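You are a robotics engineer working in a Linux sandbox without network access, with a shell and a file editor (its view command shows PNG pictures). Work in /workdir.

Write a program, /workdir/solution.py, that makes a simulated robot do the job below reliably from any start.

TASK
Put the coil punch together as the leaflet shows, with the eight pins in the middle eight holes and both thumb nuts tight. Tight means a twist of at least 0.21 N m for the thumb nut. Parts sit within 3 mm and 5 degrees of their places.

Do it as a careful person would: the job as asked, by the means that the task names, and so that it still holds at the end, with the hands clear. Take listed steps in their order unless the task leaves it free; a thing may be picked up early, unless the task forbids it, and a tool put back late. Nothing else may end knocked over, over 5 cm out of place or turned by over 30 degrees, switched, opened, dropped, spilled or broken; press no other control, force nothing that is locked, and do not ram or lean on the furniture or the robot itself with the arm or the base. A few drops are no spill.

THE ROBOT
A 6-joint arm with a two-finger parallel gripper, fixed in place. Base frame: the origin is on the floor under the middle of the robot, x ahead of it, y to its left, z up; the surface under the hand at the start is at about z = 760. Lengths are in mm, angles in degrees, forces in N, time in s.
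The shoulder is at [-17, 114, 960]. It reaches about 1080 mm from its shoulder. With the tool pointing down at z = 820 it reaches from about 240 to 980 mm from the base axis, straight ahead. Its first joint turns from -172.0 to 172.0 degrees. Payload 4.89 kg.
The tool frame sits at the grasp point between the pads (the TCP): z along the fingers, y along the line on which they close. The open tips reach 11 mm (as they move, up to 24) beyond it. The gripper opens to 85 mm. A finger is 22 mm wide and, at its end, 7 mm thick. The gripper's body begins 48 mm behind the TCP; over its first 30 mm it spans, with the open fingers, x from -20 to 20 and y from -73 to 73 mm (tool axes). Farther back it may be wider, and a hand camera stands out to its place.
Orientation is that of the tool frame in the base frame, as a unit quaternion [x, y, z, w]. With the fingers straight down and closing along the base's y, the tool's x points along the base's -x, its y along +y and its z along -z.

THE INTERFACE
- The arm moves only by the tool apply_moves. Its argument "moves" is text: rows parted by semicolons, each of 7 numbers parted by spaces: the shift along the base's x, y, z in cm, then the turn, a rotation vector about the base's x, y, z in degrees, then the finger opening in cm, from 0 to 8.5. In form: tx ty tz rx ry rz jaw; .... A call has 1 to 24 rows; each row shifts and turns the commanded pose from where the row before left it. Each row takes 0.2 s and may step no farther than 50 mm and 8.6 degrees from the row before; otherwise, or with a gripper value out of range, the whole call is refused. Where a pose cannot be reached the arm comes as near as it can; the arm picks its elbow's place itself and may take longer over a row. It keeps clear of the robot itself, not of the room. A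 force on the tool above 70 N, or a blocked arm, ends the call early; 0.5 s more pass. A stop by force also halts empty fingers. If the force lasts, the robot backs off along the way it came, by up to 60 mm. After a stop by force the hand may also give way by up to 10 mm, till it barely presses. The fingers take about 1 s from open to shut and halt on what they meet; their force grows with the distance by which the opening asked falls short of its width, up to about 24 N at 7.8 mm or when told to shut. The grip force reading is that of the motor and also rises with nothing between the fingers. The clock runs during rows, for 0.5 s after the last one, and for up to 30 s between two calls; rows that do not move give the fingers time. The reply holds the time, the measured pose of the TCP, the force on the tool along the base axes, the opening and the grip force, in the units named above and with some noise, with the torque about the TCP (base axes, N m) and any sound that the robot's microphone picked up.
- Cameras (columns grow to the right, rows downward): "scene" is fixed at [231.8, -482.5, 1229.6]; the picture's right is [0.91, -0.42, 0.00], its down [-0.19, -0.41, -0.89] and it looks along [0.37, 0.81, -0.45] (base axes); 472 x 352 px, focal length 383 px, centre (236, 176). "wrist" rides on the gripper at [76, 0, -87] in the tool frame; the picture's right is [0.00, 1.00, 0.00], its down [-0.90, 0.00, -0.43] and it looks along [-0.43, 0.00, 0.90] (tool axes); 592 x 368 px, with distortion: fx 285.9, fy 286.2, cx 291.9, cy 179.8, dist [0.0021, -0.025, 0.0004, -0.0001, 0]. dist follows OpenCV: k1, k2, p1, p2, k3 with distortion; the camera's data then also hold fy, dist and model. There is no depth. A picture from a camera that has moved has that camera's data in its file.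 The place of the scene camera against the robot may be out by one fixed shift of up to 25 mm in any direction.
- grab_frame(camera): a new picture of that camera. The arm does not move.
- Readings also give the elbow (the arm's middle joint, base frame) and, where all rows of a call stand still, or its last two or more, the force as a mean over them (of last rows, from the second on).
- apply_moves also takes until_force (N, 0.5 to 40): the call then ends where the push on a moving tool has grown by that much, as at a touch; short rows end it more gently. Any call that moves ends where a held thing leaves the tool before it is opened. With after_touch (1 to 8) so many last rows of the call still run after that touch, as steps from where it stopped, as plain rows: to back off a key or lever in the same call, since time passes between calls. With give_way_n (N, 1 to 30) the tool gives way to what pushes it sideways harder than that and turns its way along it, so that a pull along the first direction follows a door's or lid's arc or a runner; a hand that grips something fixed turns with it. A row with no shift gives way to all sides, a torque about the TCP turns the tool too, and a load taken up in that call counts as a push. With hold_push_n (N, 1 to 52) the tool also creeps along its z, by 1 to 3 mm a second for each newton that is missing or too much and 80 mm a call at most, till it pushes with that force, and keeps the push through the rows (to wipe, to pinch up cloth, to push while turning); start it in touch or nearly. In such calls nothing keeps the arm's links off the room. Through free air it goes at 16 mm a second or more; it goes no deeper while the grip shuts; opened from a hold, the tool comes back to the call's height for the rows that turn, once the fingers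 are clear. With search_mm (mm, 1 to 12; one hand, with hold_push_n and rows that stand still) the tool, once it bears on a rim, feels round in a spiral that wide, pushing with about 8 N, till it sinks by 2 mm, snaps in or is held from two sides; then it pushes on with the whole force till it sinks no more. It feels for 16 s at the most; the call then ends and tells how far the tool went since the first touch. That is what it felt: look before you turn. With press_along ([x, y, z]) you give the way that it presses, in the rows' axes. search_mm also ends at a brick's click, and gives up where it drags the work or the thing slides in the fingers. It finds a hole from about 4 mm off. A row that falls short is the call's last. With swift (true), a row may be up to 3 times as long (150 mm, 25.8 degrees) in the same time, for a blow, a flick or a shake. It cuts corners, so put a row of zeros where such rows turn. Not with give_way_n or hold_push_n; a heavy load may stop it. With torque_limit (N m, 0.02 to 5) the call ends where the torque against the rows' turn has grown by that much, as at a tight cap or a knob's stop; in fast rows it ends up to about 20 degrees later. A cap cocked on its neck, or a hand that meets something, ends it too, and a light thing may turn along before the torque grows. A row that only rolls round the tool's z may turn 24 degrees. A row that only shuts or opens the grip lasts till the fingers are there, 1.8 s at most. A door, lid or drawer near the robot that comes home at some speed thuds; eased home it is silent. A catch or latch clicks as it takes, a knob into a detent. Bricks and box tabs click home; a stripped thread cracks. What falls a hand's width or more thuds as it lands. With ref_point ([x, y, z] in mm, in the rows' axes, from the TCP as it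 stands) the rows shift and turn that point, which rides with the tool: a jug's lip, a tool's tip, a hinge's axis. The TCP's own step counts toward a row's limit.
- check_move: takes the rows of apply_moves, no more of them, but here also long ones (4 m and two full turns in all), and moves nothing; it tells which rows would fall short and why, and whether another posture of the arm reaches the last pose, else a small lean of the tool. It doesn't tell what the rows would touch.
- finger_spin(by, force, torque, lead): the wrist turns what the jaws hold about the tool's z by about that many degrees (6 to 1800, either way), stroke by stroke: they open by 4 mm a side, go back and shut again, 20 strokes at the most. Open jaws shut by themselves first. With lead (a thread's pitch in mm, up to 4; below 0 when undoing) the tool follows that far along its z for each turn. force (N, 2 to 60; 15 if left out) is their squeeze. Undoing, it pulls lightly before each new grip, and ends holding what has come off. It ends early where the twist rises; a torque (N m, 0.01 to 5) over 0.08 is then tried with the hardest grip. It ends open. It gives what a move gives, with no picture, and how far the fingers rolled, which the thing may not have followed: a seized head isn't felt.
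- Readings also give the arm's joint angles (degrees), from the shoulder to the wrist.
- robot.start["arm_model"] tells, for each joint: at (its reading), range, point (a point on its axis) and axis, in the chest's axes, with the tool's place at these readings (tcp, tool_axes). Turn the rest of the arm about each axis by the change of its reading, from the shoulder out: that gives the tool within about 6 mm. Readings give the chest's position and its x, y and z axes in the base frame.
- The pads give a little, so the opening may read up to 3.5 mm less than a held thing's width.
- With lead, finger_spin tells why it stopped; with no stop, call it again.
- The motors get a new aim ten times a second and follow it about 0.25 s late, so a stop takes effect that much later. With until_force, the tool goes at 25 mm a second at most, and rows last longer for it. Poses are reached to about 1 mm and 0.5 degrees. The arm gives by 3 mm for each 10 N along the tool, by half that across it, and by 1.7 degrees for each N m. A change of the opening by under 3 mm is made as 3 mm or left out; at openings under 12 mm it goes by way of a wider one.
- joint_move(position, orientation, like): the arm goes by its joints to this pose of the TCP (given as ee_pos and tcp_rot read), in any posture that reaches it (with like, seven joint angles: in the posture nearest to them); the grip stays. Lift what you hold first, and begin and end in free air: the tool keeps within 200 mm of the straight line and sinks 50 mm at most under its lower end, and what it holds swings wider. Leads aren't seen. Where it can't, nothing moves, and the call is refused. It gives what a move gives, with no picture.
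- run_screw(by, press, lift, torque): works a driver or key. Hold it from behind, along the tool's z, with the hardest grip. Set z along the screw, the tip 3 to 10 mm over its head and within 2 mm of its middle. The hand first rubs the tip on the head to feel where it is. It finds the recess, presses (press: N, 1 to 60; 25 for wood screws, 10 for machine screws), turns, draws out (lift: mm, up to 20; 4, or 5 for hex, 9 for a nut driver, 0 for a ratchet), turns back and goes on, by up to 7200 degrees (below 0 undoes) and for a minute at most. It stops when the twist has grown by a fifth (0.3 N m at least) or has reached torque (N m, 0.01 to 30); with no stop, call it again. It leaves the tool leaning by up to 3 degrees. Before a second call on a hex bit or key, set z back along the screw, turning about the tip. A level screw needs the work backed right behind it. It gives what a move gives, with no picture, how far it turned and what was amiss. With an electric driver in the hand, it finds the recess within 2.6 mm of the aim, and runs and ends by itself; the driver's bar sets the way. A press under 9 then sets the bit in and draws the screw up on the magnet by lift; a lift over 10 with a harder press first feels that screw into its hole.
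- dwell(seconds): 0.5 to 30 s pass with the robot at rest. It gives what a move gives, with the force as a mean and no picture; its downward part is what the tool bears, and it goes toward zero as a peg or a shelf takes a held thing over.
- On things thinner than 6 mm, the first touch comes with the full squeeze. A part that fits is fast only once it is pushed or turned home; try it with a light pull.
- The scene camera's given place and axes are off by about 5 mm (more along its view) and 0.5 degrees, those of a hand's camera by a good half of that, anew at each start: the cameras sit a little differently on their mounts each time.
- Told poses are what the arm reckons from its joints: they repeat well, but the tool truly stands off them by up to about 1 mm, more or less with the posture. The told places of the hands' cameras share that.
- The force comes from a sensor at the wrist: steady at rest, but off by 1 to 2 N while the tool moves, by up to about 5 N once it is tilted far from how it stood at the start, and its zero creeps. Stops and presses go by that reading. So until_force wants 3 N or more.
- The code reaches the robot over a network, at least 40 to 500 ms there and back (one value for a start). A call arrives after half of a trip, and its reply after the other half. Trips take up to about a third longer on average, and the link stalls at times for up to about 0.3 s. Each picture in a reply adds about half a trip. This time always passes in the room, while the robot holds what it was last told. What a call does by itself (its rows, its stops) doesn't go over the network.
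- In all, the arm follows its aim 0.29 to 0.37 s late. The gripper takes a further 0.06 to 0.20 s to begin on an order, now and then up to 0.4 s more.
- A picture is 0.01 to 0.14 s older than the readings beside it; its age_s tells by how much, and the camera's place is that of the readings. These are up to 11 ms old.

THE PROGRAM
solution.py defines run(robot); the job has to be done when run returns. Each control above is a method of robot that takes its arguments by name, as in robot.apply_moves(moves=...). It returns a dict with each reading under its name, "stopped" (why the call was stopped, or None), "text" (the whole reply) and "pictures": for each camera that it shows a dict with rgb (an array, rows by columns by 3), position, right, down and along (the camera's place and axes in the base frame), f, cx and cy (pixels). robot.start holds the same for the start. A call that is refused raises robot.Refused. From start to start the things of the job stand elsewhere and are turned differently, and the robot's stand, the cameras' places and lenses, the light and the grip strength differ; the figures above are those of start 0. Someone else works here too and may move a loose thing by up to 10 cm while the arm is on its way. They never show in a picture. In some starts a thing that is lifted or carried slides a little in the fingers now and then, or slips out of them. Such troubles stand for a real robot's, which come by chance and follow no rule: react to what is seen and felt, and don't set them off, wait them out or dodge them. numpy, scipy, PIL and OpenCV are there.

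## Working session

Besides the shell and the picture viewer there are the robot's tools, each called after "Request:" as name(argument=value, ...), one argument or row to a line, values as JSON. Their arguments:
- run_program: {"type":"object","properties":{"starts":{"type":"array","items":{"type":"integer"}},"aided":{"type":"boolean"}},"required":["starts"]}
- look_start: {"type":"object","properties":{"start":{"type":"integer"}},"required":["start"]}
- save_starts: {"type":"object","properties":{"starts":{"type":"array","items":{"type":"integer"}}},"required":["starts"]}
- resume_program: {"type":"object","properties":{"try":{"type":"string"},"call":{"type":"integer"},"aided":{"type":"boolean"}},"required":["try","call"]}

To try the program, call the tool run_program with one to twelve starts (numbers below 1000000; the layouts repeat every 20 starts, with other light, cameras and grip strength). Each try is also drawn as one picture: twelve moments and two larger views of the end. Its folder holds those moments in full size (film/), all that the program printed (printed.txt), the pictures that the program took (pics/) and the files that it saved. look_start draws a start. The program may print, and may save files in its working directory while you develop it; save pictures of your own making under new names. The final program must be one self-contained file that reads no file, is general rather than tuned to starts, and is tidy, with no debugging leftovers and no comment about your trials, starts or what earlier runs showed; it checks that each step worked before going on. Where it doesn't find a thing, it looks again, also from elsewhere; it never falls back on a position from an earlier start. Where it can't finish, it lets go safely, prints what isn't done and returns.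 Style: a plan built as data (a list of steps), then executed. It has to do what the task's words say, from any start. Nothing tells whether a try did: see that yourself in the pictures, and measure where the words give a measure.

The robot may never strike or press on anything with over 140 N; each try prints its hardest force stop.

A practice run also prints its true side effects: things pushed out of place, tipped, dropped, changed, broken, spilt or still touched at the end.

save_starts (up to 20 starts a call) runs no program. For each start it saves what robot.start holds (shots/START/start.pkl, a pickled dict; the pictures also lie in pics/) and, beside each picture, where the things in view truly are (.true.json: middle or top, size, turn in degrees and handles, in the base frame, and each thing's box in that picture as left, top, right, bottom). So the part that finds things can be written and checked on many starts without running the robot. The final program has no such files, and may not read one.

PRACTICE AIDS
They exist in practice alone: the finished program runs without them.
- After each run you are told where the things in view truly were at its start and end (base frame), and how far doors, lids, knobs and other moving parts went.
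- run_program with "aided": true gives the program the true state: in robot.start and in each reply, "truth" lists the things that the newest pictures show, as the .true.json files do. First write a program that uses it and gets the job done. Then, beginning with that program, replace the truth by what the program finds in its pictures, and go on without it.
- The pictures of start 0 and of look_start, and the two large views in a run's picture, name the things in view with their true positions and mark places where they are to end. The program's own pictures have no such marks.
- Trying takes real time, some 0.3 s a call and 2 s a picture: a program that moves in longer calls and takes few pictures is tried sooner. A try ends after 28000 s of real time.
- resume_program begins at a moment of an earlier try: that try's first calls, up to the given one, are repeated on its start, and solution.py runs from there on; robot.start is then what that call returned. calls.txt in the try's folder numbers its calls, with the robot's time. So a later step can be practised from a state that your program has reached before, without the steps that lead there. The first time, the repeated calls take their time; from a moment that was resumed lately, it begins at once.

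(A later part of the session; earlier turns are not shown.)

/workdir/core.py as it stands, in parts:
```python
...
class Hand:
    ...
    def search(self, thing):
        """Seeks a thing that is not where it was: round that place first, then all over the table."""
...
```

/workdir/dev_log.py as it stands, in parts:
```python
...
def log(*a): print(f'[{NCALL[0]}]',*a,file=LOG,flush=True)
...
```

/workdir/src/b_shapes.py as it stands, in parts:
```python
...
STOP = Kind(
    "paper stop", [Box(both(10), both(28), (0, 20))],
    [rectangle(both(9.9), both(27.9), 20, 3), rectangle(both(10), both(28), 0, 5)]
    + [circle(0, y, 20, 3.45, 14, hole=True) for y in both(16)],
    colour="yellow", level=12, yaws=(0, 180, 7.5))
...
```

Request:
run_program(
  starts=[35,51,52,54,57,58,59,46],
)

```text
start 35: the program ran to its end; ended at 112 s after 56 calls; force stops 0; side effects: none; picture: runs/031_start35/film.png
truly, at the start (base frame, mm): punch base middle [738.0, 215.0, 823.0], turned -91.0 degrees; chip tray middle [905.0, 34.0, 775.0], turned -177.0 degrees; paper stop middle [612.0, -22.0, 770.0], turned -5.0 degrees; stripper plate middle [663.0, 511.0, 777.0], turned -90.0 degrees; pin carrier middle [728.0, 511.0, 780.0], turned -90.0 degrees; pressure bar middle [510.0, 529.0, 770.0], turned 108.0 degrees; punch pin middle [687.0, 10.0, 790.0], turned -78.0 degrees; punch pin middle [693.0, -19.0, 790.0], turned -78.0 degrees; punch pin middle [699.0, -49.0, 790.0], turned -78.0 degrees; punch pin middle [705.0, -78.0, 790.0], turned -78.0 degrees; punch pin middle [722.0, 17.0, 790.0], turned -78.0 degrees; punch pin middle [728.0, -12.0, 790.0], turned -78.0 degrees; punch pin middle [734.0, -41.0, 790.0], turned -78.0 degrees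; punch pin middle [741.0, -71.0, 790.0], turned -78.0 degrees; die spring middle [467.0, -25.0, 772.0], turned -23.0 degrees; die spring middle [613.0, 333.0, 772.0], turned 9.0 degrees
truly, at the end (base frame, mm): punch base middle [738.0, 215.0, 823.0], turned -91.0 degrees; chip tray middle [594.0, 220.0, 775.0], turned -91.0 degrees; paper stop middle [612.0, -22.0, 770.0], turned -5.0 degrees; stripper plate middle [663.0, 511.0, 777.0], turned -90.0 degrees; pin carrier middle [728.0, 511.0, 780.0], turned -90.0 degrees; pressure bar middle [510.0, 529.0, 770.0], turned 108.0 degrees; punch pin middle [687.0, 10.0, 790.0], turned -78.0 degrees; punch pin middle [693.0, -19.0, 790.0], turned -78.0 degrees; punch pin middle [699.0, -49.0, 790.0], turned -78.0 degrees; punch pin middle [705.0, -78.0, 790.0], turned -78.0 degrees; punch pin middle [722.0, 17.0, 790.0], turned -78.0 degrees; punch pin middle [728.0, -12.0, 790.0], turned -78.0 degrees; punch pin middle [734.0, -41.0, 790.0], turned -78.0 degrees; punch pin middle [741.0, -71.0, 790.0], turned -78.0 degrees; die spring middle [467.0, -25.0, 772.0], turned -23.0 degrees; die spring middle [613.0, 333.0, 772.0], turned 9.0 degrees
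chip tray into the slot: there is no free way for the hand
chip tray into the slot: there is no free way for the hand
chip tray into the slot: there is no free way for the hand
chip tray into the slot: there is no free way for the hand
chip tray into the slot: there is no free way for the hand
chip tray into the slot: there is no free way for the hand
Not done: chip tray into the slot; paper stop on the dowels; stripper plate on the posts; spring 1 on its post; spring 2 on its post; pin carrier on the springs; pin 1 in its hole; pin 2 in its hole; pin 3 in its hole; pin 4 in its hole; pin 5 in its hole; pin 6 in its hole; pin 7 in its hole; pin 8 in its hole; pressure bar on the posts; thumb nut 1 tight; thumb nut 2 tight

start 51: the program ran to its end; ended at 550 s after 321 calls; force stops 0; side effects: die pin0 is still touched; picture: runs/031_start51/film.png
truly, at the start (base frame, mm): punch base middle [652.0, -213.0, 823.0], turned 2.0 degrees; chip tray middle [815.0, -471.0, 775.0], turned 63.0 degrees; paper stop middle [441.0, -584.0, 770.0], turned 149.0 degrees; stripper plate middle [605.0, 71.0, 777.0], turned -88.0 degrees; pin carrier middle [670.0, 73.0, 780.0], turned -88.0 degrees; pressure bar middle [510.0, 11.0, 770.0], turned -106.0 degrees; punch pin middle [642.0, -386.0, 790.0], turned -104.0 degrees; punch pin middle [635.0, -415.0, 790.0], turned -104.0 degrees; punch pin middle [628.0, -444.0, 790.0], turned -104.0 degrees; punch pin middle [621.0, -473.0, 790.0], turned -104.0 degrees; punch pin middle [677.0, -394.0, 790.0], turned -104.0 degrees; punch pin middle [670.0, -424.0, 790.0], turned -104.0 degrees; punch pin middle [663.0, -453.0, 790.0], turned -104.0 degrees; punch pin middle [656.0, -482.0, 790.0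], turned -104.0 degrees; die spring middle [502.0, -400.0, 772.0], turned -142.0 degrees; die spring middle [537.0, -538.0, 772.0], turned 13.0 degrees
truly, at the end (base frame, mm): punch base middle [572.0, -230.0, 823.0], turned -22.0 degrees; chip tray middle [562.0, -254.0, 783.0], turned -22.0 degrees; paper stop middle [502.0, -237.0, 810.0], turned 159.0 degrees; stripper plate middle [581.0, -207.0, 806.0], turned -22.0 degrees; pin carrier middle [581.0, -206.0, 840.0], turned -22.0 degrees; pressure bar middle [510.0, 11.0, 770.0], turned -106.0 degrees; punch pin middle [642.0, -385.0, 936.0], turned -103.0 degrees; punch pin middle [635.0, -415.0, 790.0], turned -104.0 degrees; punch pin middle [628.0, -444.0, 790.0], turned -104.0 degrees; punch pin middle [621.0, -473.0, 790.0], turned -104.0 degrees; punch pin middle [677.0, -394.0, 790.0], turned -104.0 degrees; punch pin middle [670.0, -424.0, 790.0], turned -104.0 degrees; punch pin middle [663.0, -453.0, 790.0], turned -104.0 degrees; punch pin middle [656.0, -482.0, 790.0], turned -104.0 degrees; die spring middle [491.0, -171.0, 821.0], turned -103.0 degrees; die spring middle [673.0, -243.0, 821.0], turned 71.0 degrees
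pin 1 in its hole: there is no free way for the hand
pin 1 in its hole: there is no free way for the hand
pin 1 in its hole: there is no free way for the hand
pin 1 in its hole: there is no free way for the hand
pin 1 in its hole: there is no free way for the hand
pin 1 in its hole: there is no free way for the hand
Not done: pin 1 in its hole; pin 2 in its hole; pin 3 in its hole; pin 4 in its hole; pin 5 in its hole; pin 6 in its hole; pin 7 in its hole; pin 8 in its hole; pressure bar on the posts; thumb nut 1 tight; thumb nut 2 tight

start 52: the program ran to its end; ended at 412 s after 259 calls; force stops 0; side effects: none; picture: runs/031_start52/film.png
truly, at the start (base frame, mm): punch base middle [761.0, 114.0, 823.0], turned -95.0 degrees; chip tray middle [860.0, -147.0, 775.0], turned -6.0 degrees; paper stop middle [623.0, 78.0, 770.0], turned 27.0 degrees; stripper plate middle [648.0, 440.0, 777.0], turned -87.0 degrees; pin carrier middle [713.0, 443.0, 780.0], turned -87.0 degrees; pressure bar middle [498.0, 402.0, 770.0], turned 63.0 degrees; punch pin middle [668.0, -58.0, 790.0], turned -91.0 degrees; punch pin middle [667.0, -88.0, 790.0], turned -91.0 degrees; punch pin middle [666.0, -118.0, 790.0], turned -91.0 degrees; punch pin middle [666.0, -148.0, 790.0], turned -91.0 degrees; punch pin middle [704.0, -59.0, 790.0], turned -91.0 degrees; punch pin middle [703.0, -89.0, 790.0], turned -91.0 degrees; punch pin middle [702.0, -119.0, 790.0], turned -91.0 degrees; punch pin middle [702.0, -149.0, 790.0], turned -91.0 degrees; die spring middle [622.0, -216.0, 772.0], turned -14.0 degrees; die spring middle [583.0, 195.0, 772.0], turned 76.0 degrees
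truly, at the end (base frame, mm): punch base middle [761.0, 114.0, 823.0], turned -95.0 degrees; chip tray middle [735.0, 116.0, 783.0], turned -95.0 degrees; paper stop middle [735.0, 179.0, 810.0], turned 85.0 degrees; stripper plate middle [787.0, 112.0, 806.0], turned -95.0 degrees; pin carrier middle [713.0, 443.0, 780.0], turned -87.0 degrees; pressure bar middle [498.0, 402.0, 770.0], turned 63.0 degrees; punch pin middle [668.0, -58.0, 790.0], turned -91.0 degrees; punch pin middle [667.0, -88.0, 790.0], turned -91.0 degrees; punch pin middle [666.0, -118.0, 790.0], turned -91.0 degrees; punch pin middle [666.0, -148.0, 790.0], turned -91.0 degrees; punch pin middle [704.0, -59.0, 790.0], turned -91.0 degrees; punch pin middle [703.0, -89.0, 790.0], turned -91.0 degrees; punch pin middle [702.0, -119.0, 790.0], turned -91.0 degrees; punch pin middle [702.0, -149.0, 790.0], turned -91.0 degrees; die spring middle [622.0, -216.0, 772.0], turned -14.0 degrees; die spring middle [572.0, 315.0, 768.0], turned -70.0 degrees
chip tray into the slot: the die spring has slipped out of the fingers
spring 1 on its post: the fingers did not get hold of the die spring
spring 1 on its post: the fingers did not get hold of the die spring
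spring 1 on its post: the fingers did not get hold of the die spring
spring 1 on its post: the fingers did not get hold of the die spring
spring 1 on its post: the fingers did not get hold of the die spring
spring 1 on its post: the fingers did not get hold of the die spring
Not done: spring 1 on its post; spring 2 on its post; pin carrier on the springs; pin 1 in its hole; pin 2 in its hole; pin 3 in its hole; pin 4 in its hole; pin 5 in its hole; pin 6 in its hole; pin 7 in its hole; pin 8 in its hole; pressure bar on the posts; thumb nut 1 tight; thumb nut 2 tight

start 54: the program ran to its end; ended at 1332 s after 692 calls; force stops 0; side effects: die nut0 is still touched; picture: runs/031_start54/film.png
truly, at the start (base frame, mm): punch base middle [833.0, 137.0, 823.0], turned -78.0 degrees; chip tray middle [917.0, -126.0, 775.0], turned -100.0 degrees; paper stop middle [672.0, 57.0, 770.0], turned -113.0 degrees; stripper plate middle [716.0, 445.0, 777.0], turned -92.0 degrees; pin carrier middle [781.0, 443.0, 780.0], turned -92.0 degrees; pressure bar middle [846.0, 440.0, 784.0], turned -92.0 degrees; punch pin middle [757.0, -78.0, 790.0], turned -91.0 degrees; punch pin middle [756.0, -108.0, 790.0], turned -91.0 degrees; punch pin middle [756.0, -138.0, 790.0], turned -91.0 degrees; punch pin middle [755.0, -168.0, 790.0], turned -91.0 degrees; punch pin middle [793.0, -78.0, 790.0], turned -91.0 degrees; punch pin middle [792.0, -108.0, 790.0], turned -91.0 degrees; punch pin middle [792.0, -138.0, 790.0], turned -91.0 degrees; punch pin middle [791.0, -168.0, 790.0], turned -91.0 degrees; die spring middle [669.0, 194.0, 772.0], turned -58.0 degrees; die spring middle [1055.0, -63.0, 772.0], turned 11.0 degrees
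truly, at the end (base frame, mm): punch base middle [833.0, 137.0, 823.0], turned -78.0 degrees; chip tray middle [808.0, 131.0, 783.0], turned -78.0 degrees; paper stop middle [789.0, 192.0, 810.0], turned -78.0 degrees; stripper plate middle [858.0, 143.0, 806.0], turned -78.0 degrees; pin carrier middle [857.0, 143.0, 840.0], turned -78.0 degrees; pressure bar middle [858.0, 143.0, 856.0], turned 102.0 degrees; punch pin middle [850.0, 174.0, 831.0], turned 102.0 degrees; punch pin middle [856.0, 149.0, 831.0], turned 102.0 degrees; punch pin middle [861.0, 124.0, 831.0], turned 102.0 degrees; punch pin middle [867.0, 100.0, 831.0], turned 42.0 degrees; punch pin middle [848.0, 187.0, 831.0], turned 142.0 degrees; punch pin middle [854.0, 162.0, 831.0], turned 142.0 degrees; punch pin middle [859.0, 137.0, 831.0], turned 142.0 degrees; punch pin middle [864.0, 112.0, 831.0], turned 22.0 degrees; die spring middle [837.0, 238.0, 821.0], turned -65.0 degrees; die spring middle [878.0, 47.0, 821.0], turned 24.0 degrees
thumb nut 1 tight: the punch base is not to be found
thumb nut 1 tight: the punch base is not to be found
thumb nut 1 tight: the base is not where it was
thumb nut 1 tight: the base is not where it was
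thumb nut 1 tight: the base is not where it was
thumb nut 1 tight: the punch base is not to be found
Not done: thumb nut 1 tight; thumb nut 2 tight

start 57: the program ran to its end; ended at 976 s after 559 calls; force stops 0; side effects: die nut1 is still touched; picture: runs/031_start57/film.png
truly, at the start (base frame, mm): punch base middle [628.0, 295.0, 823.0], turned 124.0 degrees; chip tray middle [976.0, 52.0, 775.0], turned -88.0 degrees; paper stop middle [602.0, -90.0, 770.0], turned 78.0 degrees; stripper plate middle [583.0, 583.0, 777.0], turned -79.0 degrees; pin carrier middle [647.0, 595.0, 780.0], turned -79.0 degrees; pressure bar middle [711.0, 607.0, 784.0], turned -79.0 degrees; punch pin middle [676.0, 120.0, 790.0], turned -101.0 degrees; punch pin middle [671.0, 91.0, 790.0], turned -101.0 degrees; punch pin middle [665.0, 61.0, 790.0], turned -101.0 degrees; punch pin middle [660.0, 32.0, 790.0], turned -101.0 degrees; punch pin middle [712.0, 114.0, 790.0], turned -101.0 degrees; punch pin middle [706.0, 84.0, 790.0], turned -101.0 degrees; punch pin middle [701.0, 55.0, 790.0], turned -101.0 degrees; punch pin middle [695.0, 25.0, 790.0], turned -101.0 degrees; die spring middle [504.0, 92.0, 772.0], turned 78.0 degrees; die spring middle [485.0, -29.0, 772.0], turned 124.0 degrees
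truly, at the end (base frame, mm): punch base middle [628.0, 295.0, 823.0], turned 124.0 degrees; chip tray middle [651.0, 309.0, 783.0], turned 124.0 degrees; paper stop middle [690.0, 261.0, 810.0], turned 124.0 degrees; stripper plate middle [608.0, 282.0, 806.0], turned 124.0 degrees; pin carrier middle [608.0, 281.0, 840.0], turned 124.0 degrees; pressure bar middle [607.0, 282.0, 856.0], turned 124.0 degrees; punch pin middle [626.0, 255.0, 831.0], turned -56.0 degrees; die spring middle [663.0, 199.0, 821.0], turned 74.0 degrees; die spring middle [553.0, 363.0, 821.0], turned 148.0 degrees; thumb nut middle [677.0, -60.0, 767.0], turned -128.0 degrees; thumb nut middle [597.0, 282.0, 1095.0], turned -88.0 degrees; pin block middle [686.0, 73.0, 774.0], turned -101.0 degrees
thumb nut 1 tight: the base is not where it was
thumb nut 1 tight: the base is not where it was
thumb nut 1 tight: the base is not where it was
thumb nut 1 tight: the base is not where it was
thumb nut 1 tight: the base is not where it was
thumb nut 1 tight: the base is not where it was
Not done: thumb nut 1 tight; thumb nut 2 tight

start 58: the program ran to its end; ended at 893 s after 556 calls; force stops 0; side effects: die nut0 is still touched; picture: runs/031_start58/film.png
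truly, at the start (base frame, mm): punch base middle [550.0, 101.0, 823.0], turned -20.0 degrees; chip tray middle [910.0, -126.0, 775.0], turned 148.0 degrees; paper stop middle [757.0, -123.0, 770.0], turned -124.0 degrees; stripper plate middle [564.0, 449.0, 777.0], turned -108.0 degrees; pin carrier middle [626.0, 429.0, 780.0], turned -108.0 degrees; pressure bar middle [688.0, 409.0, 784.0], turned -108.0 degrees; punch pin middle [648.0, -47.0, 790.0], turned -113.0 degrees; punch pin middle [637.0, -75.0, 790.0], turned -113.0 degrees; punch pin middle [625.0, -102.0, 790.0], turned -113.0 degrees; punch pin middle [614.0, -130.0, 790.0], turned -113.0 degrees; punch pin middle [682.0, -61.0, 790.0], turned -113.0 degrees; punch pin middle [670.0, -89.0, 790.0], turned -113.0 degrees; punch pin middle [658.0, -116.0, 790.0], turned -113.0 degrees; punch pin middle [647.0, -144.0, 790.0], turned -113.0 degrees; die spring middle [563.0, -61.0, 772.0], turned -124.0 degrees; die spring middle [440.0, -154.0, 772.0], turned 151.0 degrees
truly, at the end (base frame, mm): punch base middle [550.0, 101.0, 823.0], turned -20.0 degrees; chip tray middle [542.0, 76.0, 783.0], turned -20.0 degrees; paper stop middle [480.0, 93.0, 810.0], turned -20.0 degrees; stripper plate middle [558.0, 124.0, 806.0], turned -20.0 degrees; pin carrier middle [558.0, 125.0, 840.0], turned -20.0 degrees; pressure bar middle [559.0, 125.0, 856.0], turned 160.0 degrees; punch pin middle [552.0, 127.0, 831.0], turned 117.0 degrees; punch pin middle [576.0, 119.0, 831.0], turned 81.0 degrees; punch pin middle [540.0, 132.0, 831.0], turned 160.0 degrees; punch pin middle [564.0, 123.0, 831.0], turned 160.0 degrees; punch pin middle [588.0, 114.0, 831.0], turned 160.0 degrees; punch pin middle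 [599.0, 109.0, 831.0], turned 80.0 degrees; die spring middle [650.0, 90.0, 821.0], turned -132.0 degrees; die spring middle [466.0, 159.0, 821.0], turned -140.0 degrees; thumb nut middle [514.0, 95.0, 1100.0], turned -57.0 degrees; thumb nut middle [513.0, -241.0, 767.0], turned -92.0 degrees
thumb nut 1 tight: the base is not where it was
thumb nut 1 tight: the base is not where it was
thumb nut 1 tight: the base is not where it was
thumb nut 1 tight: the base is not where it was
thumb nut 1 tight: the base is not where it was
thumb nut 1 tight: the base is not where it was
Not done: thumb nut 1 tight; thumb nut 2 tight

start 59: the program ran to its end; ended at 1016 s after 627 calls; force stops 0; side effects: die nut0 is still touched; picture: runs/031_start59/film.png
truly, at the start (base frame, mm): punch base middle [580.0, 357.0, 823.0], turned 177.0 degrees; chip tray middle [865.0, 62.0, 775.0], turned -110.0 degrees; paper stop middle [480.0, 224.0, 770.0], turned -7.0 degrees; stripper plate middle [590.0, 595.0, 777.0], turned -96.0 degrees; pin carrier middle [654.0, 588.0, 780.0], turned -96.0 degrees; pressure bar middle [719.0, 582.0, 784.0], turned -96.0 degrees; punch pin middle [683.0, 192.0, 790.0], turned -90.0 degrees; punch pin middle [683.0, 162.0, 790.0], turned -90.0 degrees; punch pin middle [683.0, 132.0, 790.0], turned -90.0 degrees; punch pin middle [683.0, 102.0, 790.0], turned -90.0 degrees; punch pin middle [719.0, 192.0, 790.0], turned -90.0 degrees; punch pin middle [719.0, 162.0, 790.0], turned -90.0 degrees; punch pin middle [719.0, 132.0, 790.0], turned -90.0 degrees; punch pin middle [719.0, 102.0, 790.0], turned -90.0 degrees; die spring middle [772.0, 264.0, 772.0], turned 55.0 degrees; die spring middle [623.0, 222.0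, 772.0], turned 39.0 degrees
truly, at the end (base frame, mm): punch base middle [490.0, 272.0, 823.0], turned -156.0 degrees; chip tray middle [478.0, 296.0, 783.0], turned -155.0 degrees; paper stop middle [534.0, 328.0, 810.0], turned -156.0 degrees; stripper plate middle [501.0, 249.0, 806.0], turned -156.0 degrees; pin carrier middle [501.0, 250.0, 840.0], turned -156.0 degrees; pressure bar middle [500.0, 250.0, 856.0], turned -156.0 degrees; punch pin middle [541.0, 268.0, 831.0], turned -16.0 degrees; punch pin middle [530.0, 263.0, 831.0], turned -16.0 degrees; punch pin middle [518.0, 258.0, 831.0], turned -16.0 degrees; punch pin middle [484.0, 242.0, 831.0], turned -55.0 degrees; punch pin middle [507.0, 253.0, 831.0], turned 25.0 degrees; punch pin middle [495.0, 247.0, 831.0], turned 24.0 degrees; punch pin middle [472.0, 237.0, 831.0], turned 24.0 degrees; punch pin middle [460.0, 232.0, 831.0], turned -55.0 degrees; die spring middle [411.0, 209.0, 821.0], turned 39.0 degrees; die spring middle [589.0, 289.0, 821.0], turned -77.0 degrees
thumb nut 1 tight: the base is not where it was
thumb nut 1 tight: the base is not where it was
thumb nut 1 tight: the base is not where it was
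thumb nut 1 tight: the base is not where it was
thumb nut 1 tight: the base is not where it was
thumb nut 1 tight: the base is not where it was
Not done: thumb nut 1 tight; thumb nut 2 tight

start 46: the program ran to its end; ended at 1238 s after 722 calls; force stops 0; side effects: die nut0 is still touched; picture: runs/031_start46/film.png
truly, at the start (base frame, mm): punch base middle [721.0, 270.0, 823.0], turned -85.0 degrees; chip tray middle [1043.0, 63.0, 775.0], turned 10.0 degrees; paper stop middle [665.0, -159.0, 770.0], turned 94.0 degrees; stripper plate middle [623.0, 588.0, 777.0], turned -91.0 degrees; pin carrier middle [688.0, 587.0, 780.0], turned -91.0 degrees; pressure bar middle [753.0, 587.0, 784.0], turned -91.0 degrees; punch pin middle [836.0, 129.0, 790.0], turned -92.0 degrees; punch pin middle [834.0, 99.0, 790.0], turned -92.0 degrees; punch pin middle [833.0, 69.0, 790.0], turned -92.0 degrees; punch pin middle [832.0, 39.0, 790.0], turned -92.0 degrees; punch pin middle [872.0, 128.0, 790.0], turned -92.0 degrees; punch pin middle [870.0, 98.0, 790.0], turned -92.0 degrees; punch pin middle [869.0, 68.0, 790.0], turned -92.0 degrees; punch pin middle [868.0, 38.0, 790.0], turned -92.0 degrees; die spring middle [886.0, -66.0, 772.0], turned 131.0 degrees; die spring middle [871.0, 361.0, 772.0], turned -127.0 degrees
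truly, at the end (base frame, mm): punch base middle [721.0, 270.0, 823.0], turned -85.0 degrees; chip tray middle [695.0, 267.0, 783.0], turned -85.0 degrees; paper stop middle [684.0, 329.0, 810.0], turned 95.0 degrees; stripper plate middle [746.0, 272.0, 806.0], turned -85.0 degrees; pin carrier middle [746.0, 272.0, 840.0], turned -85.0 degrees; pressure bar middle [746.0, 272.0, 856.0], turned -85.0 degrees; punch pin middle [749.0, 229.0, 831.0], turned 15.0 degrees; die spring middle [754.0, 174.0, 821.0], turned 153.0 degrees; die spring middle [736.0, 369.0, 821.0], turned -124.0 degrees; thumb nut middle [439.0, -241.0, 1104.0], turned -97.0 degrees; thumb nut middle [555.0, 28.0, 767.0], turned 117.0 degrees
thumb nut 1 tight: the punch base is not to be found
thumb nut 1 tight: the punch base is not to be found
thumb nut 1 tight: the punch base is not to be found
thumb nut 1 tight: the punch base is not to be found
thumb nut 1 tight: the punch base is not to be found
thumb nut 1 tight: the punch base is not to be found
Not done: thumb nut 1 tight; thumb nut 2 tight
```

```bash
cd /workdir; for s in 54 57 58 59 46; do echo "## $s"; ./lg 031_start$s | grep -A12 'thumb nut 1' | head -13 | grep 'fit\|TROUBLE' | tail -4 | cut -c1-150; done; echo; ./lg 031_start52 | grep -B5 -A4 'slipped' | cut -c1-160; ./lg 031_start35 | tail -22 | head -8 | cut -c1-200;  ./lg 031_start51 | tail -16 | head -6 | cut -c1-200
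```

```text
## 54
[590] TROUBLE the punch base is not to be found
[593] fit weigh_up thumb nut [93] d [0.02 0.01 0.03 0.04 0.01 0.] at [807.9 179.5 910.] -78.17 sup 0.91/53
[593] fit measure punch base [93] d [-0.01 0.32 -0.21 -0. 0. -0.17] at [833.2 136.7 759.5] -78.17 sup 0.76/113
[596] fit weigh_up thumb nut [94] d [-0.12 -0.03 0.09 0.02 -0.22 -0.] at [864.6 236.4 893.1] -78.17 sup 0.92/53
## 57
[514] TROUBLE the base is not where it was
[517] fit weigh_up thumb nut [73] d [-0.04 -0.02 0.03 0.07 -0.05 0.] at [607.9 252.7 909.9] 124.13 sup 0.96/49
[517] fit measure punch base [73] d [-0.03 -0.06 -0.36 -0. 0. 0.08] at [627.9 295.4 759.6] 124.12 sup 0.84/106
[520] fit weigh_up thumb nut [74] d [-0.08 0.02 0.1 0.03 -0.03 0.] at [689.1 202.9 893.4] 124.13 sup 0.96/49
## 58
[511] TROUBLE the base is not where it was
[514] fit weigh_up thumb nut [70] d [-0.03 0.02 0. 0.02 -0.03 0.] at [517.5 118.3 909.9] -20.55 sup 0.96/54
[514] fit measure punch base [70] d [0.5 0.09 0.01 -0. 0. 0.11] at [549.8 101.5 760.] -20.34 sup 1.00/94
[517] fit weigh_up thumb nut [71] d [-0.05 -0.01 0.08 0. -0. -0.] at [490.3 167.5 893.5] -20.55 sup 0.94/54
## 59
[582] TROUBLE the base is not where it was
[585] fit weigh_up thumb nut [72] d [-0.08 -0.06 0.07 0.19 -0.17 -0.] at [532.9 229.5 911.1] -155.3 sup 0.91/55
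[585] fit measure punch base [72] d [-0.82 -0.1 0.29 -0. -0. -0.12] at [489.1 272.2 760.3] -155.6 sup 0.99/71
[588] fit weigh_up thumb nut [73] d [-0.11 0.04 0.16 -0.07 -0.12 -0.] at [614.3 291.7 893.7] -155.76 sup 0.95/55
## 46
[547] TROUBLE the punch base is not to be found
[550] fit weigh_up thumb nut [79] d [0.09 0.01 -0.07 -0.03 0.09 0.] at [718.9 291.3 910.9] -85.2 sup 0.96/49
[550] fit measure punch base [79] d [0.01 0.21 0.04 -0. -0. 0.04] at [720.4 270.1 760.] -85.21 sup 0.99/91
[553] fit weigh_up thumb nut [80] d [-0.06 -0. 0.04 -0.02 -0.06 0.] at [758.4 385.7 894.7] -85.34 sup 0.98/49

[59] fit measure paper stop [17] d [0.22 0.27 -0.31 0. -0. 0.03] at [480.4 -0.6 759.7] 19.4 sup 0.97/92
[63] fit measure die spring [18] d [-0.3 0.04 0.59 0. 0. -0.] at [583. 194.5 760.6] -0.0 sup 0.93/72
[64] settle [0.34 -0.19 -0.1] [0.11 -0.11 0.11]
[65] move 12 {6} OK z 31.8 F [-0.4 0. 0.4] M [0.02 -0.05 -0.03] w 31.6
[70] move 3 {} STOP row 4: the held thing left the tool z 101.0 F [-0.7 -0.2 0.5] M [0.06 -0.05 -0.03] w 0.0
[70] TROUBLE the die spring has slipped out of the fingers
[71] move 10 {30} OK z 174.5 F [-0.3 -0.1 0.2] M [0.03 -0.02 -0.03] w 0.0
[75] == 1 chip tray into the slot t=128 cpu=34
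[79] fit measure chip tray [20] d [0.09 0.15 0.22 0. 0. -0.06] at [861.5 -133.9 760.2] -6.27 sup 0.84/117
[80] settle [-0.06 0.39 -0.09] [0.09 0.08 0.21]
[35] == 1 chip tray into the slot t=70 cpu=30
[39] fit measure chip tray [15] d [0.13 0.65 0.16 -0. 0. -0.06] at [904.9 19.5 760.2] -177.14 sup 0.84/169
[42] settle [0.1 0.34 -0.09] [-0.11 -0.12 0.22]
[43] move 12 {6} OK z 31.5 F [0.4 0.2 0.6] M [-0.04 0.07 0.01] w 21.1
[49] fit weigh_up chip tray [16] d [0.31 0.54 -0.4 0.51 1.56 0.11] at [607. 217.3 829.9] -90.92 sup 0.55/71
[49] fit weigh_up chip tray [16] d [0.71 0.56 -0.72 0.03 0.55 0.21] at [607. 216. 823.8] -91.02 sup 0.69/74
[51] move 13 {6} OK z 36.2 F [0.2 -0.7 0.7] M [0.19 0.02 0.01] w 2.9
[52] move 8 {3} STOP row 8: F z 31.6 F [0.9 0. 0.9] M [-0.02 0.08 0.02] w 2.9
[314] fit measure punch pin [46] d [-0. -0.17 0. -0. -0. 0.] at [641.9 -385.2 764.] 116.65 sup 0.90/50
[316] settle [0.09 -0.17 0.4] [0.29 -0.18 -0.17]
[317] move 12 {6} OK z 70.8 F [0.1 0.3 0.6] M [-0.07 -0.01 0.04] w 22.9
[320] TROUBLE there is no free way for the hand
[321] move 10 {30} OK z 216.9 F [0.1 0.3 0.] M [-0.06 0. 0.01] w 10.7
[321] == 7 pin 1 in its hole t=550 cpu=51
```

```bash
cd /workdir && cat > ev <<'E'
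#!/bin/sh
# events of interest in runs
for d in /workdir/runs/$1*/; do echo "## $(basename $d)"; sed 's/^[^[]*\[/[/; s/  */ /g; s/\[ /[/g; s/ \]/]/g; s/.until_force.: //; s/.hold_push_n.: 8, .search_mm.: 2/SEARCH/' $d/log.txt | awk '/\] ==/{s=$3} /TROUBLE|SEARCH|SOUND|check|Error|move (9|14) \{[45]\} STOP/{print "s" s, $0}' | cut -c1-${2:-150} | uniq -f2 | head -${3:-12}; done
E
chmod +x ev; ./ev 031 130 7 | grep -v 'not where\|not to be found'
```

```text
## 031_start35
s1 [55] TROUBLE there is no free way for the hand
## 031_start46
s4 [162] move 0 {SEARCH} STOP row 3: it sank and bears again, or is held from two sides z 86.8 F [0.2 0.5 -0.3] M [-0.05 -0.1 -0.0
## 031_start51
s1 [149] move 9 {4} STOP row 9: F z 43.6 F [0. -1.1 0.] M [0.05 0.02 -0.04] w 14.1
s2 [184] move 0 {SEARCH} STOP row 3: it sank and bears again, or is held from two sides z 71.6 F [0.6 0. 0.1] M [0.06 0.05 0.01] w
s7 [320] TROUBLE there is no free way for the hand
## 031_start52
s1 [70] TROUBLE the die spring has slipped out of the fingers
s1 [124] move 9 {4} STOP row 6: F z 42.7 F [-1.7 0.6 -0.9] M [-0.03 -0.05 0.06] w 13.9
s4 [189] TROUBLE the fingers did not get hold of the die spring
## 031_start54
s3 [167] move 0 {SEARCH} STOP row 3: it sank and bears again, or is held from two sides z 65.4 F [-0.3 -0.2 -1.4] M [0.05 -0.05 0.
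s5 [254] move 0 {SEARCH} STOP None z 85.9 F [-1. -2.5 8.8] M [-0.03 -0.01 -0.01] w 16.4
## 031_start57
s4 [176] move 0 {SEARCH} STOP row 3: it sank and bears again, or is held from two sides z 87.3 F [0.2 -0.1 0.7] M [0.04 0.05 0.] w
s15 [485] move 0 {SEARCH} STOP row 3: it sank and bears again, or is held from two sides z 116.9 F [-0.5 -0.4 1.] M [0.04 -0.04 0.
## 031_start58
s3 [150] move 0 {SEARCH} STOP row 3: it sank and bears again, or is held from two sides z 64.5 F [1.1 0.8 -1.9] M [-0.11 -0.07 0.0
## 031_start59
s1 [117] move 14 {5} STOP row 6: F z 43.9 F [-0.7 0.5 -0.6] M [0.1 0.02 -0.1] w 13.9
s1 [127] move 14 {5} STOP row 7: F z 45.5 F [-0.2 0.6 -0.9] M [0.04 0.04 -0.05] w 13.9
s1 [135] move 9 {4} STOP row 8: F z 43.4 F [-0.2 1.1 -0.4] M [0.05 0.06 -0.09] w 13.9
```

```bash
cd /workdir && for d in runs/031*/; do echo "## $d"; ./lg $(basename $d) | grep 'fit' | grep -v 'threaded\|calibrate' | awk '{split($NF,a,"/"); if (a[1]<0.62) print}' | cut -c1-140 | head -7; done; echo; for k in 'chip tray' 'paper stop' 'stripper' 'die spring' 'carrier' 'punch pin' 'bar'; do cat runs/031*/log.txt | grep "confirm.*$k" | python -c "
import sys,re,numpy as np
np.set_printoptions(precision=1,suppress=True)
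R=[list(map(float,re.search(r'd \[([^]]*)\]',l).group(1).split()))+list(map(float,l.split()[-1].split('/'))) for l in sys.stdin]; R=np.array(R); print('$k',len(R),R[:,:6].min(0),R[:,:6].max(0),R[:,6].min(),R[:,7].min())"; done
```

```text
## runs/031_start35/
[49] fit weigh_up chip tray [16] d [0.31 0.54 -0.4 0.51 1.56 0.11] at [607. 217.3 829.9] -90.92 sup 0.55/71
## runs/031_start46/
[585] fit weigh_up thumb nut [94] d [-1.4 -0.17 -0.23 -0.03 -0. 0.] at [720.9 292.4 912.1] -85.09 sup 0.06/49
## runs/031_start51/
## runs/031_start52/
[194] fit measure die spring [33] d [-0.3 0.05 0. -0. -0. -0.] at [624.4 292.3 759.9] -60.0 sup 0.03/72
[253] fit measure die spring [39] d [-0.85 0.18 0.02 -0. -0. -0.] at [567.7 312.6 759.6] 20.0 sup 0.61/72
## runs/031_start54/
[126] fit confirm chip tray [28] d [0.07 0.82 0.31 -0.31 0. 0.07] at [822.6 134.3 768.2] -77.97 sup 0.60/30
[219] fit weigh_up die spring [39] d [-0.89 -0.37 -0.05 -0.14 -0.47 -0.] at [898.3 -59.2 828.9] -160.61 sup 0.58/62
[225] fit measure die spring [40] d [3.13 0.48 -0.04 0. 0. 0.] at [893.1 -61.9 760.] -160.48 sup 0.25/68
[457] fit measure punch pin [66] d [0.28 0.17 -0.09 -0. -0. 0.] at [790.6 -168.4 763.9] 168.71 sup 0.60/50
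[642] fit measure punch base [113] d [1.92 -1.06 0.15 -0. -0. 0.06] at [782.3 114.9 760.2] 98.62 sup 0.23/71
[658] fit measure punch base [117] d [-0.39 1.02 -0.03 -0. -0. 1.22] at [778.3 125.8 760.] 100.48 sup 0.31/61
## runs/031_start57/
[49] fit weigh_up chip tray [16] d [0.3 -0.02 -0.15 -0.54 0.93 0.6] at [737.1 368.7 828.7] 123.38 sup 0.59/37
[117] fit measure stripper plate [24] d [0.09 0.05 0.31 0. 0. -0.33] at [585.4 577.8 760.3] -78.96 sup 0.29/233
[218] fit measure pin carrier [35] d [-0.39 1.1 0.46 0. 0. -0.35] at [645.7 608.5 760.5] -78.97 sup 0.28/221
[457] fit measure pressure bar [64] d [-0.06 -0.23 1.06 -0. 0. 0.2] at [710.5 606.9 761.1] -78.53 sup 0.40/174
## runs/031_start58/
[101] fit confirm chip tray [23] d [0.07 -0.21 -1.47 0.33 0.01 0.07] at [545.8 89.8 766.5] -20.19 sup 0.57/30
## runs/031_start59/
[88] fit weigh_up chip tray [21] d [-0.45 -0.06 0.61 -0.09 -0.69 -0.17] at [434.6 394.4 826.6] -155.08 sup 0.58/36

chip tray 7 [-0.5 -0.9 -1.5 -0.5 -0.  -0.1] [0.7 0.8 2.9 0.4 0.6 0.2] 0.57 30.0
paper stop 7 [-0.4 -0.7 -0.6 -0.4 -0.  -0.2] [ 0.3  0.2 -0.1  0.1  0.   0.4] 0.97 76.0
stripper 7 [-0.9 -0.9 -0.2 -0.1 -0.3 -0. ] [0.7 0.3 1.2 0.2 0.1 0.1] 0.66 216.0
die spring 12 [-1.1 -2.3  1.4 -0.1 -0.2 -0. ] [ 0.9  1.7  4.2  0.3  0.2 -0. ] 0.9 67.0
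carrier 6 [-0.5 -0.3 -0.1  0.  -0.5 -0.2] [ 0.3  0.5  0.2  0.2  0.2 -0. ] 0.96 182.0
punch pin 40 [-1.3 -1.  -2.  -0.2 -0.3  0. ] [-0.2  0.5 -0.2  0.2 -0.1  0. ] 0.64 28.0
bar 5 [-0.7 -1.  -1.4 -0.1 -0.6 -0.1] [1.  0.4 0.9 0.1 0.3 0.1] 0.85 140.0
```

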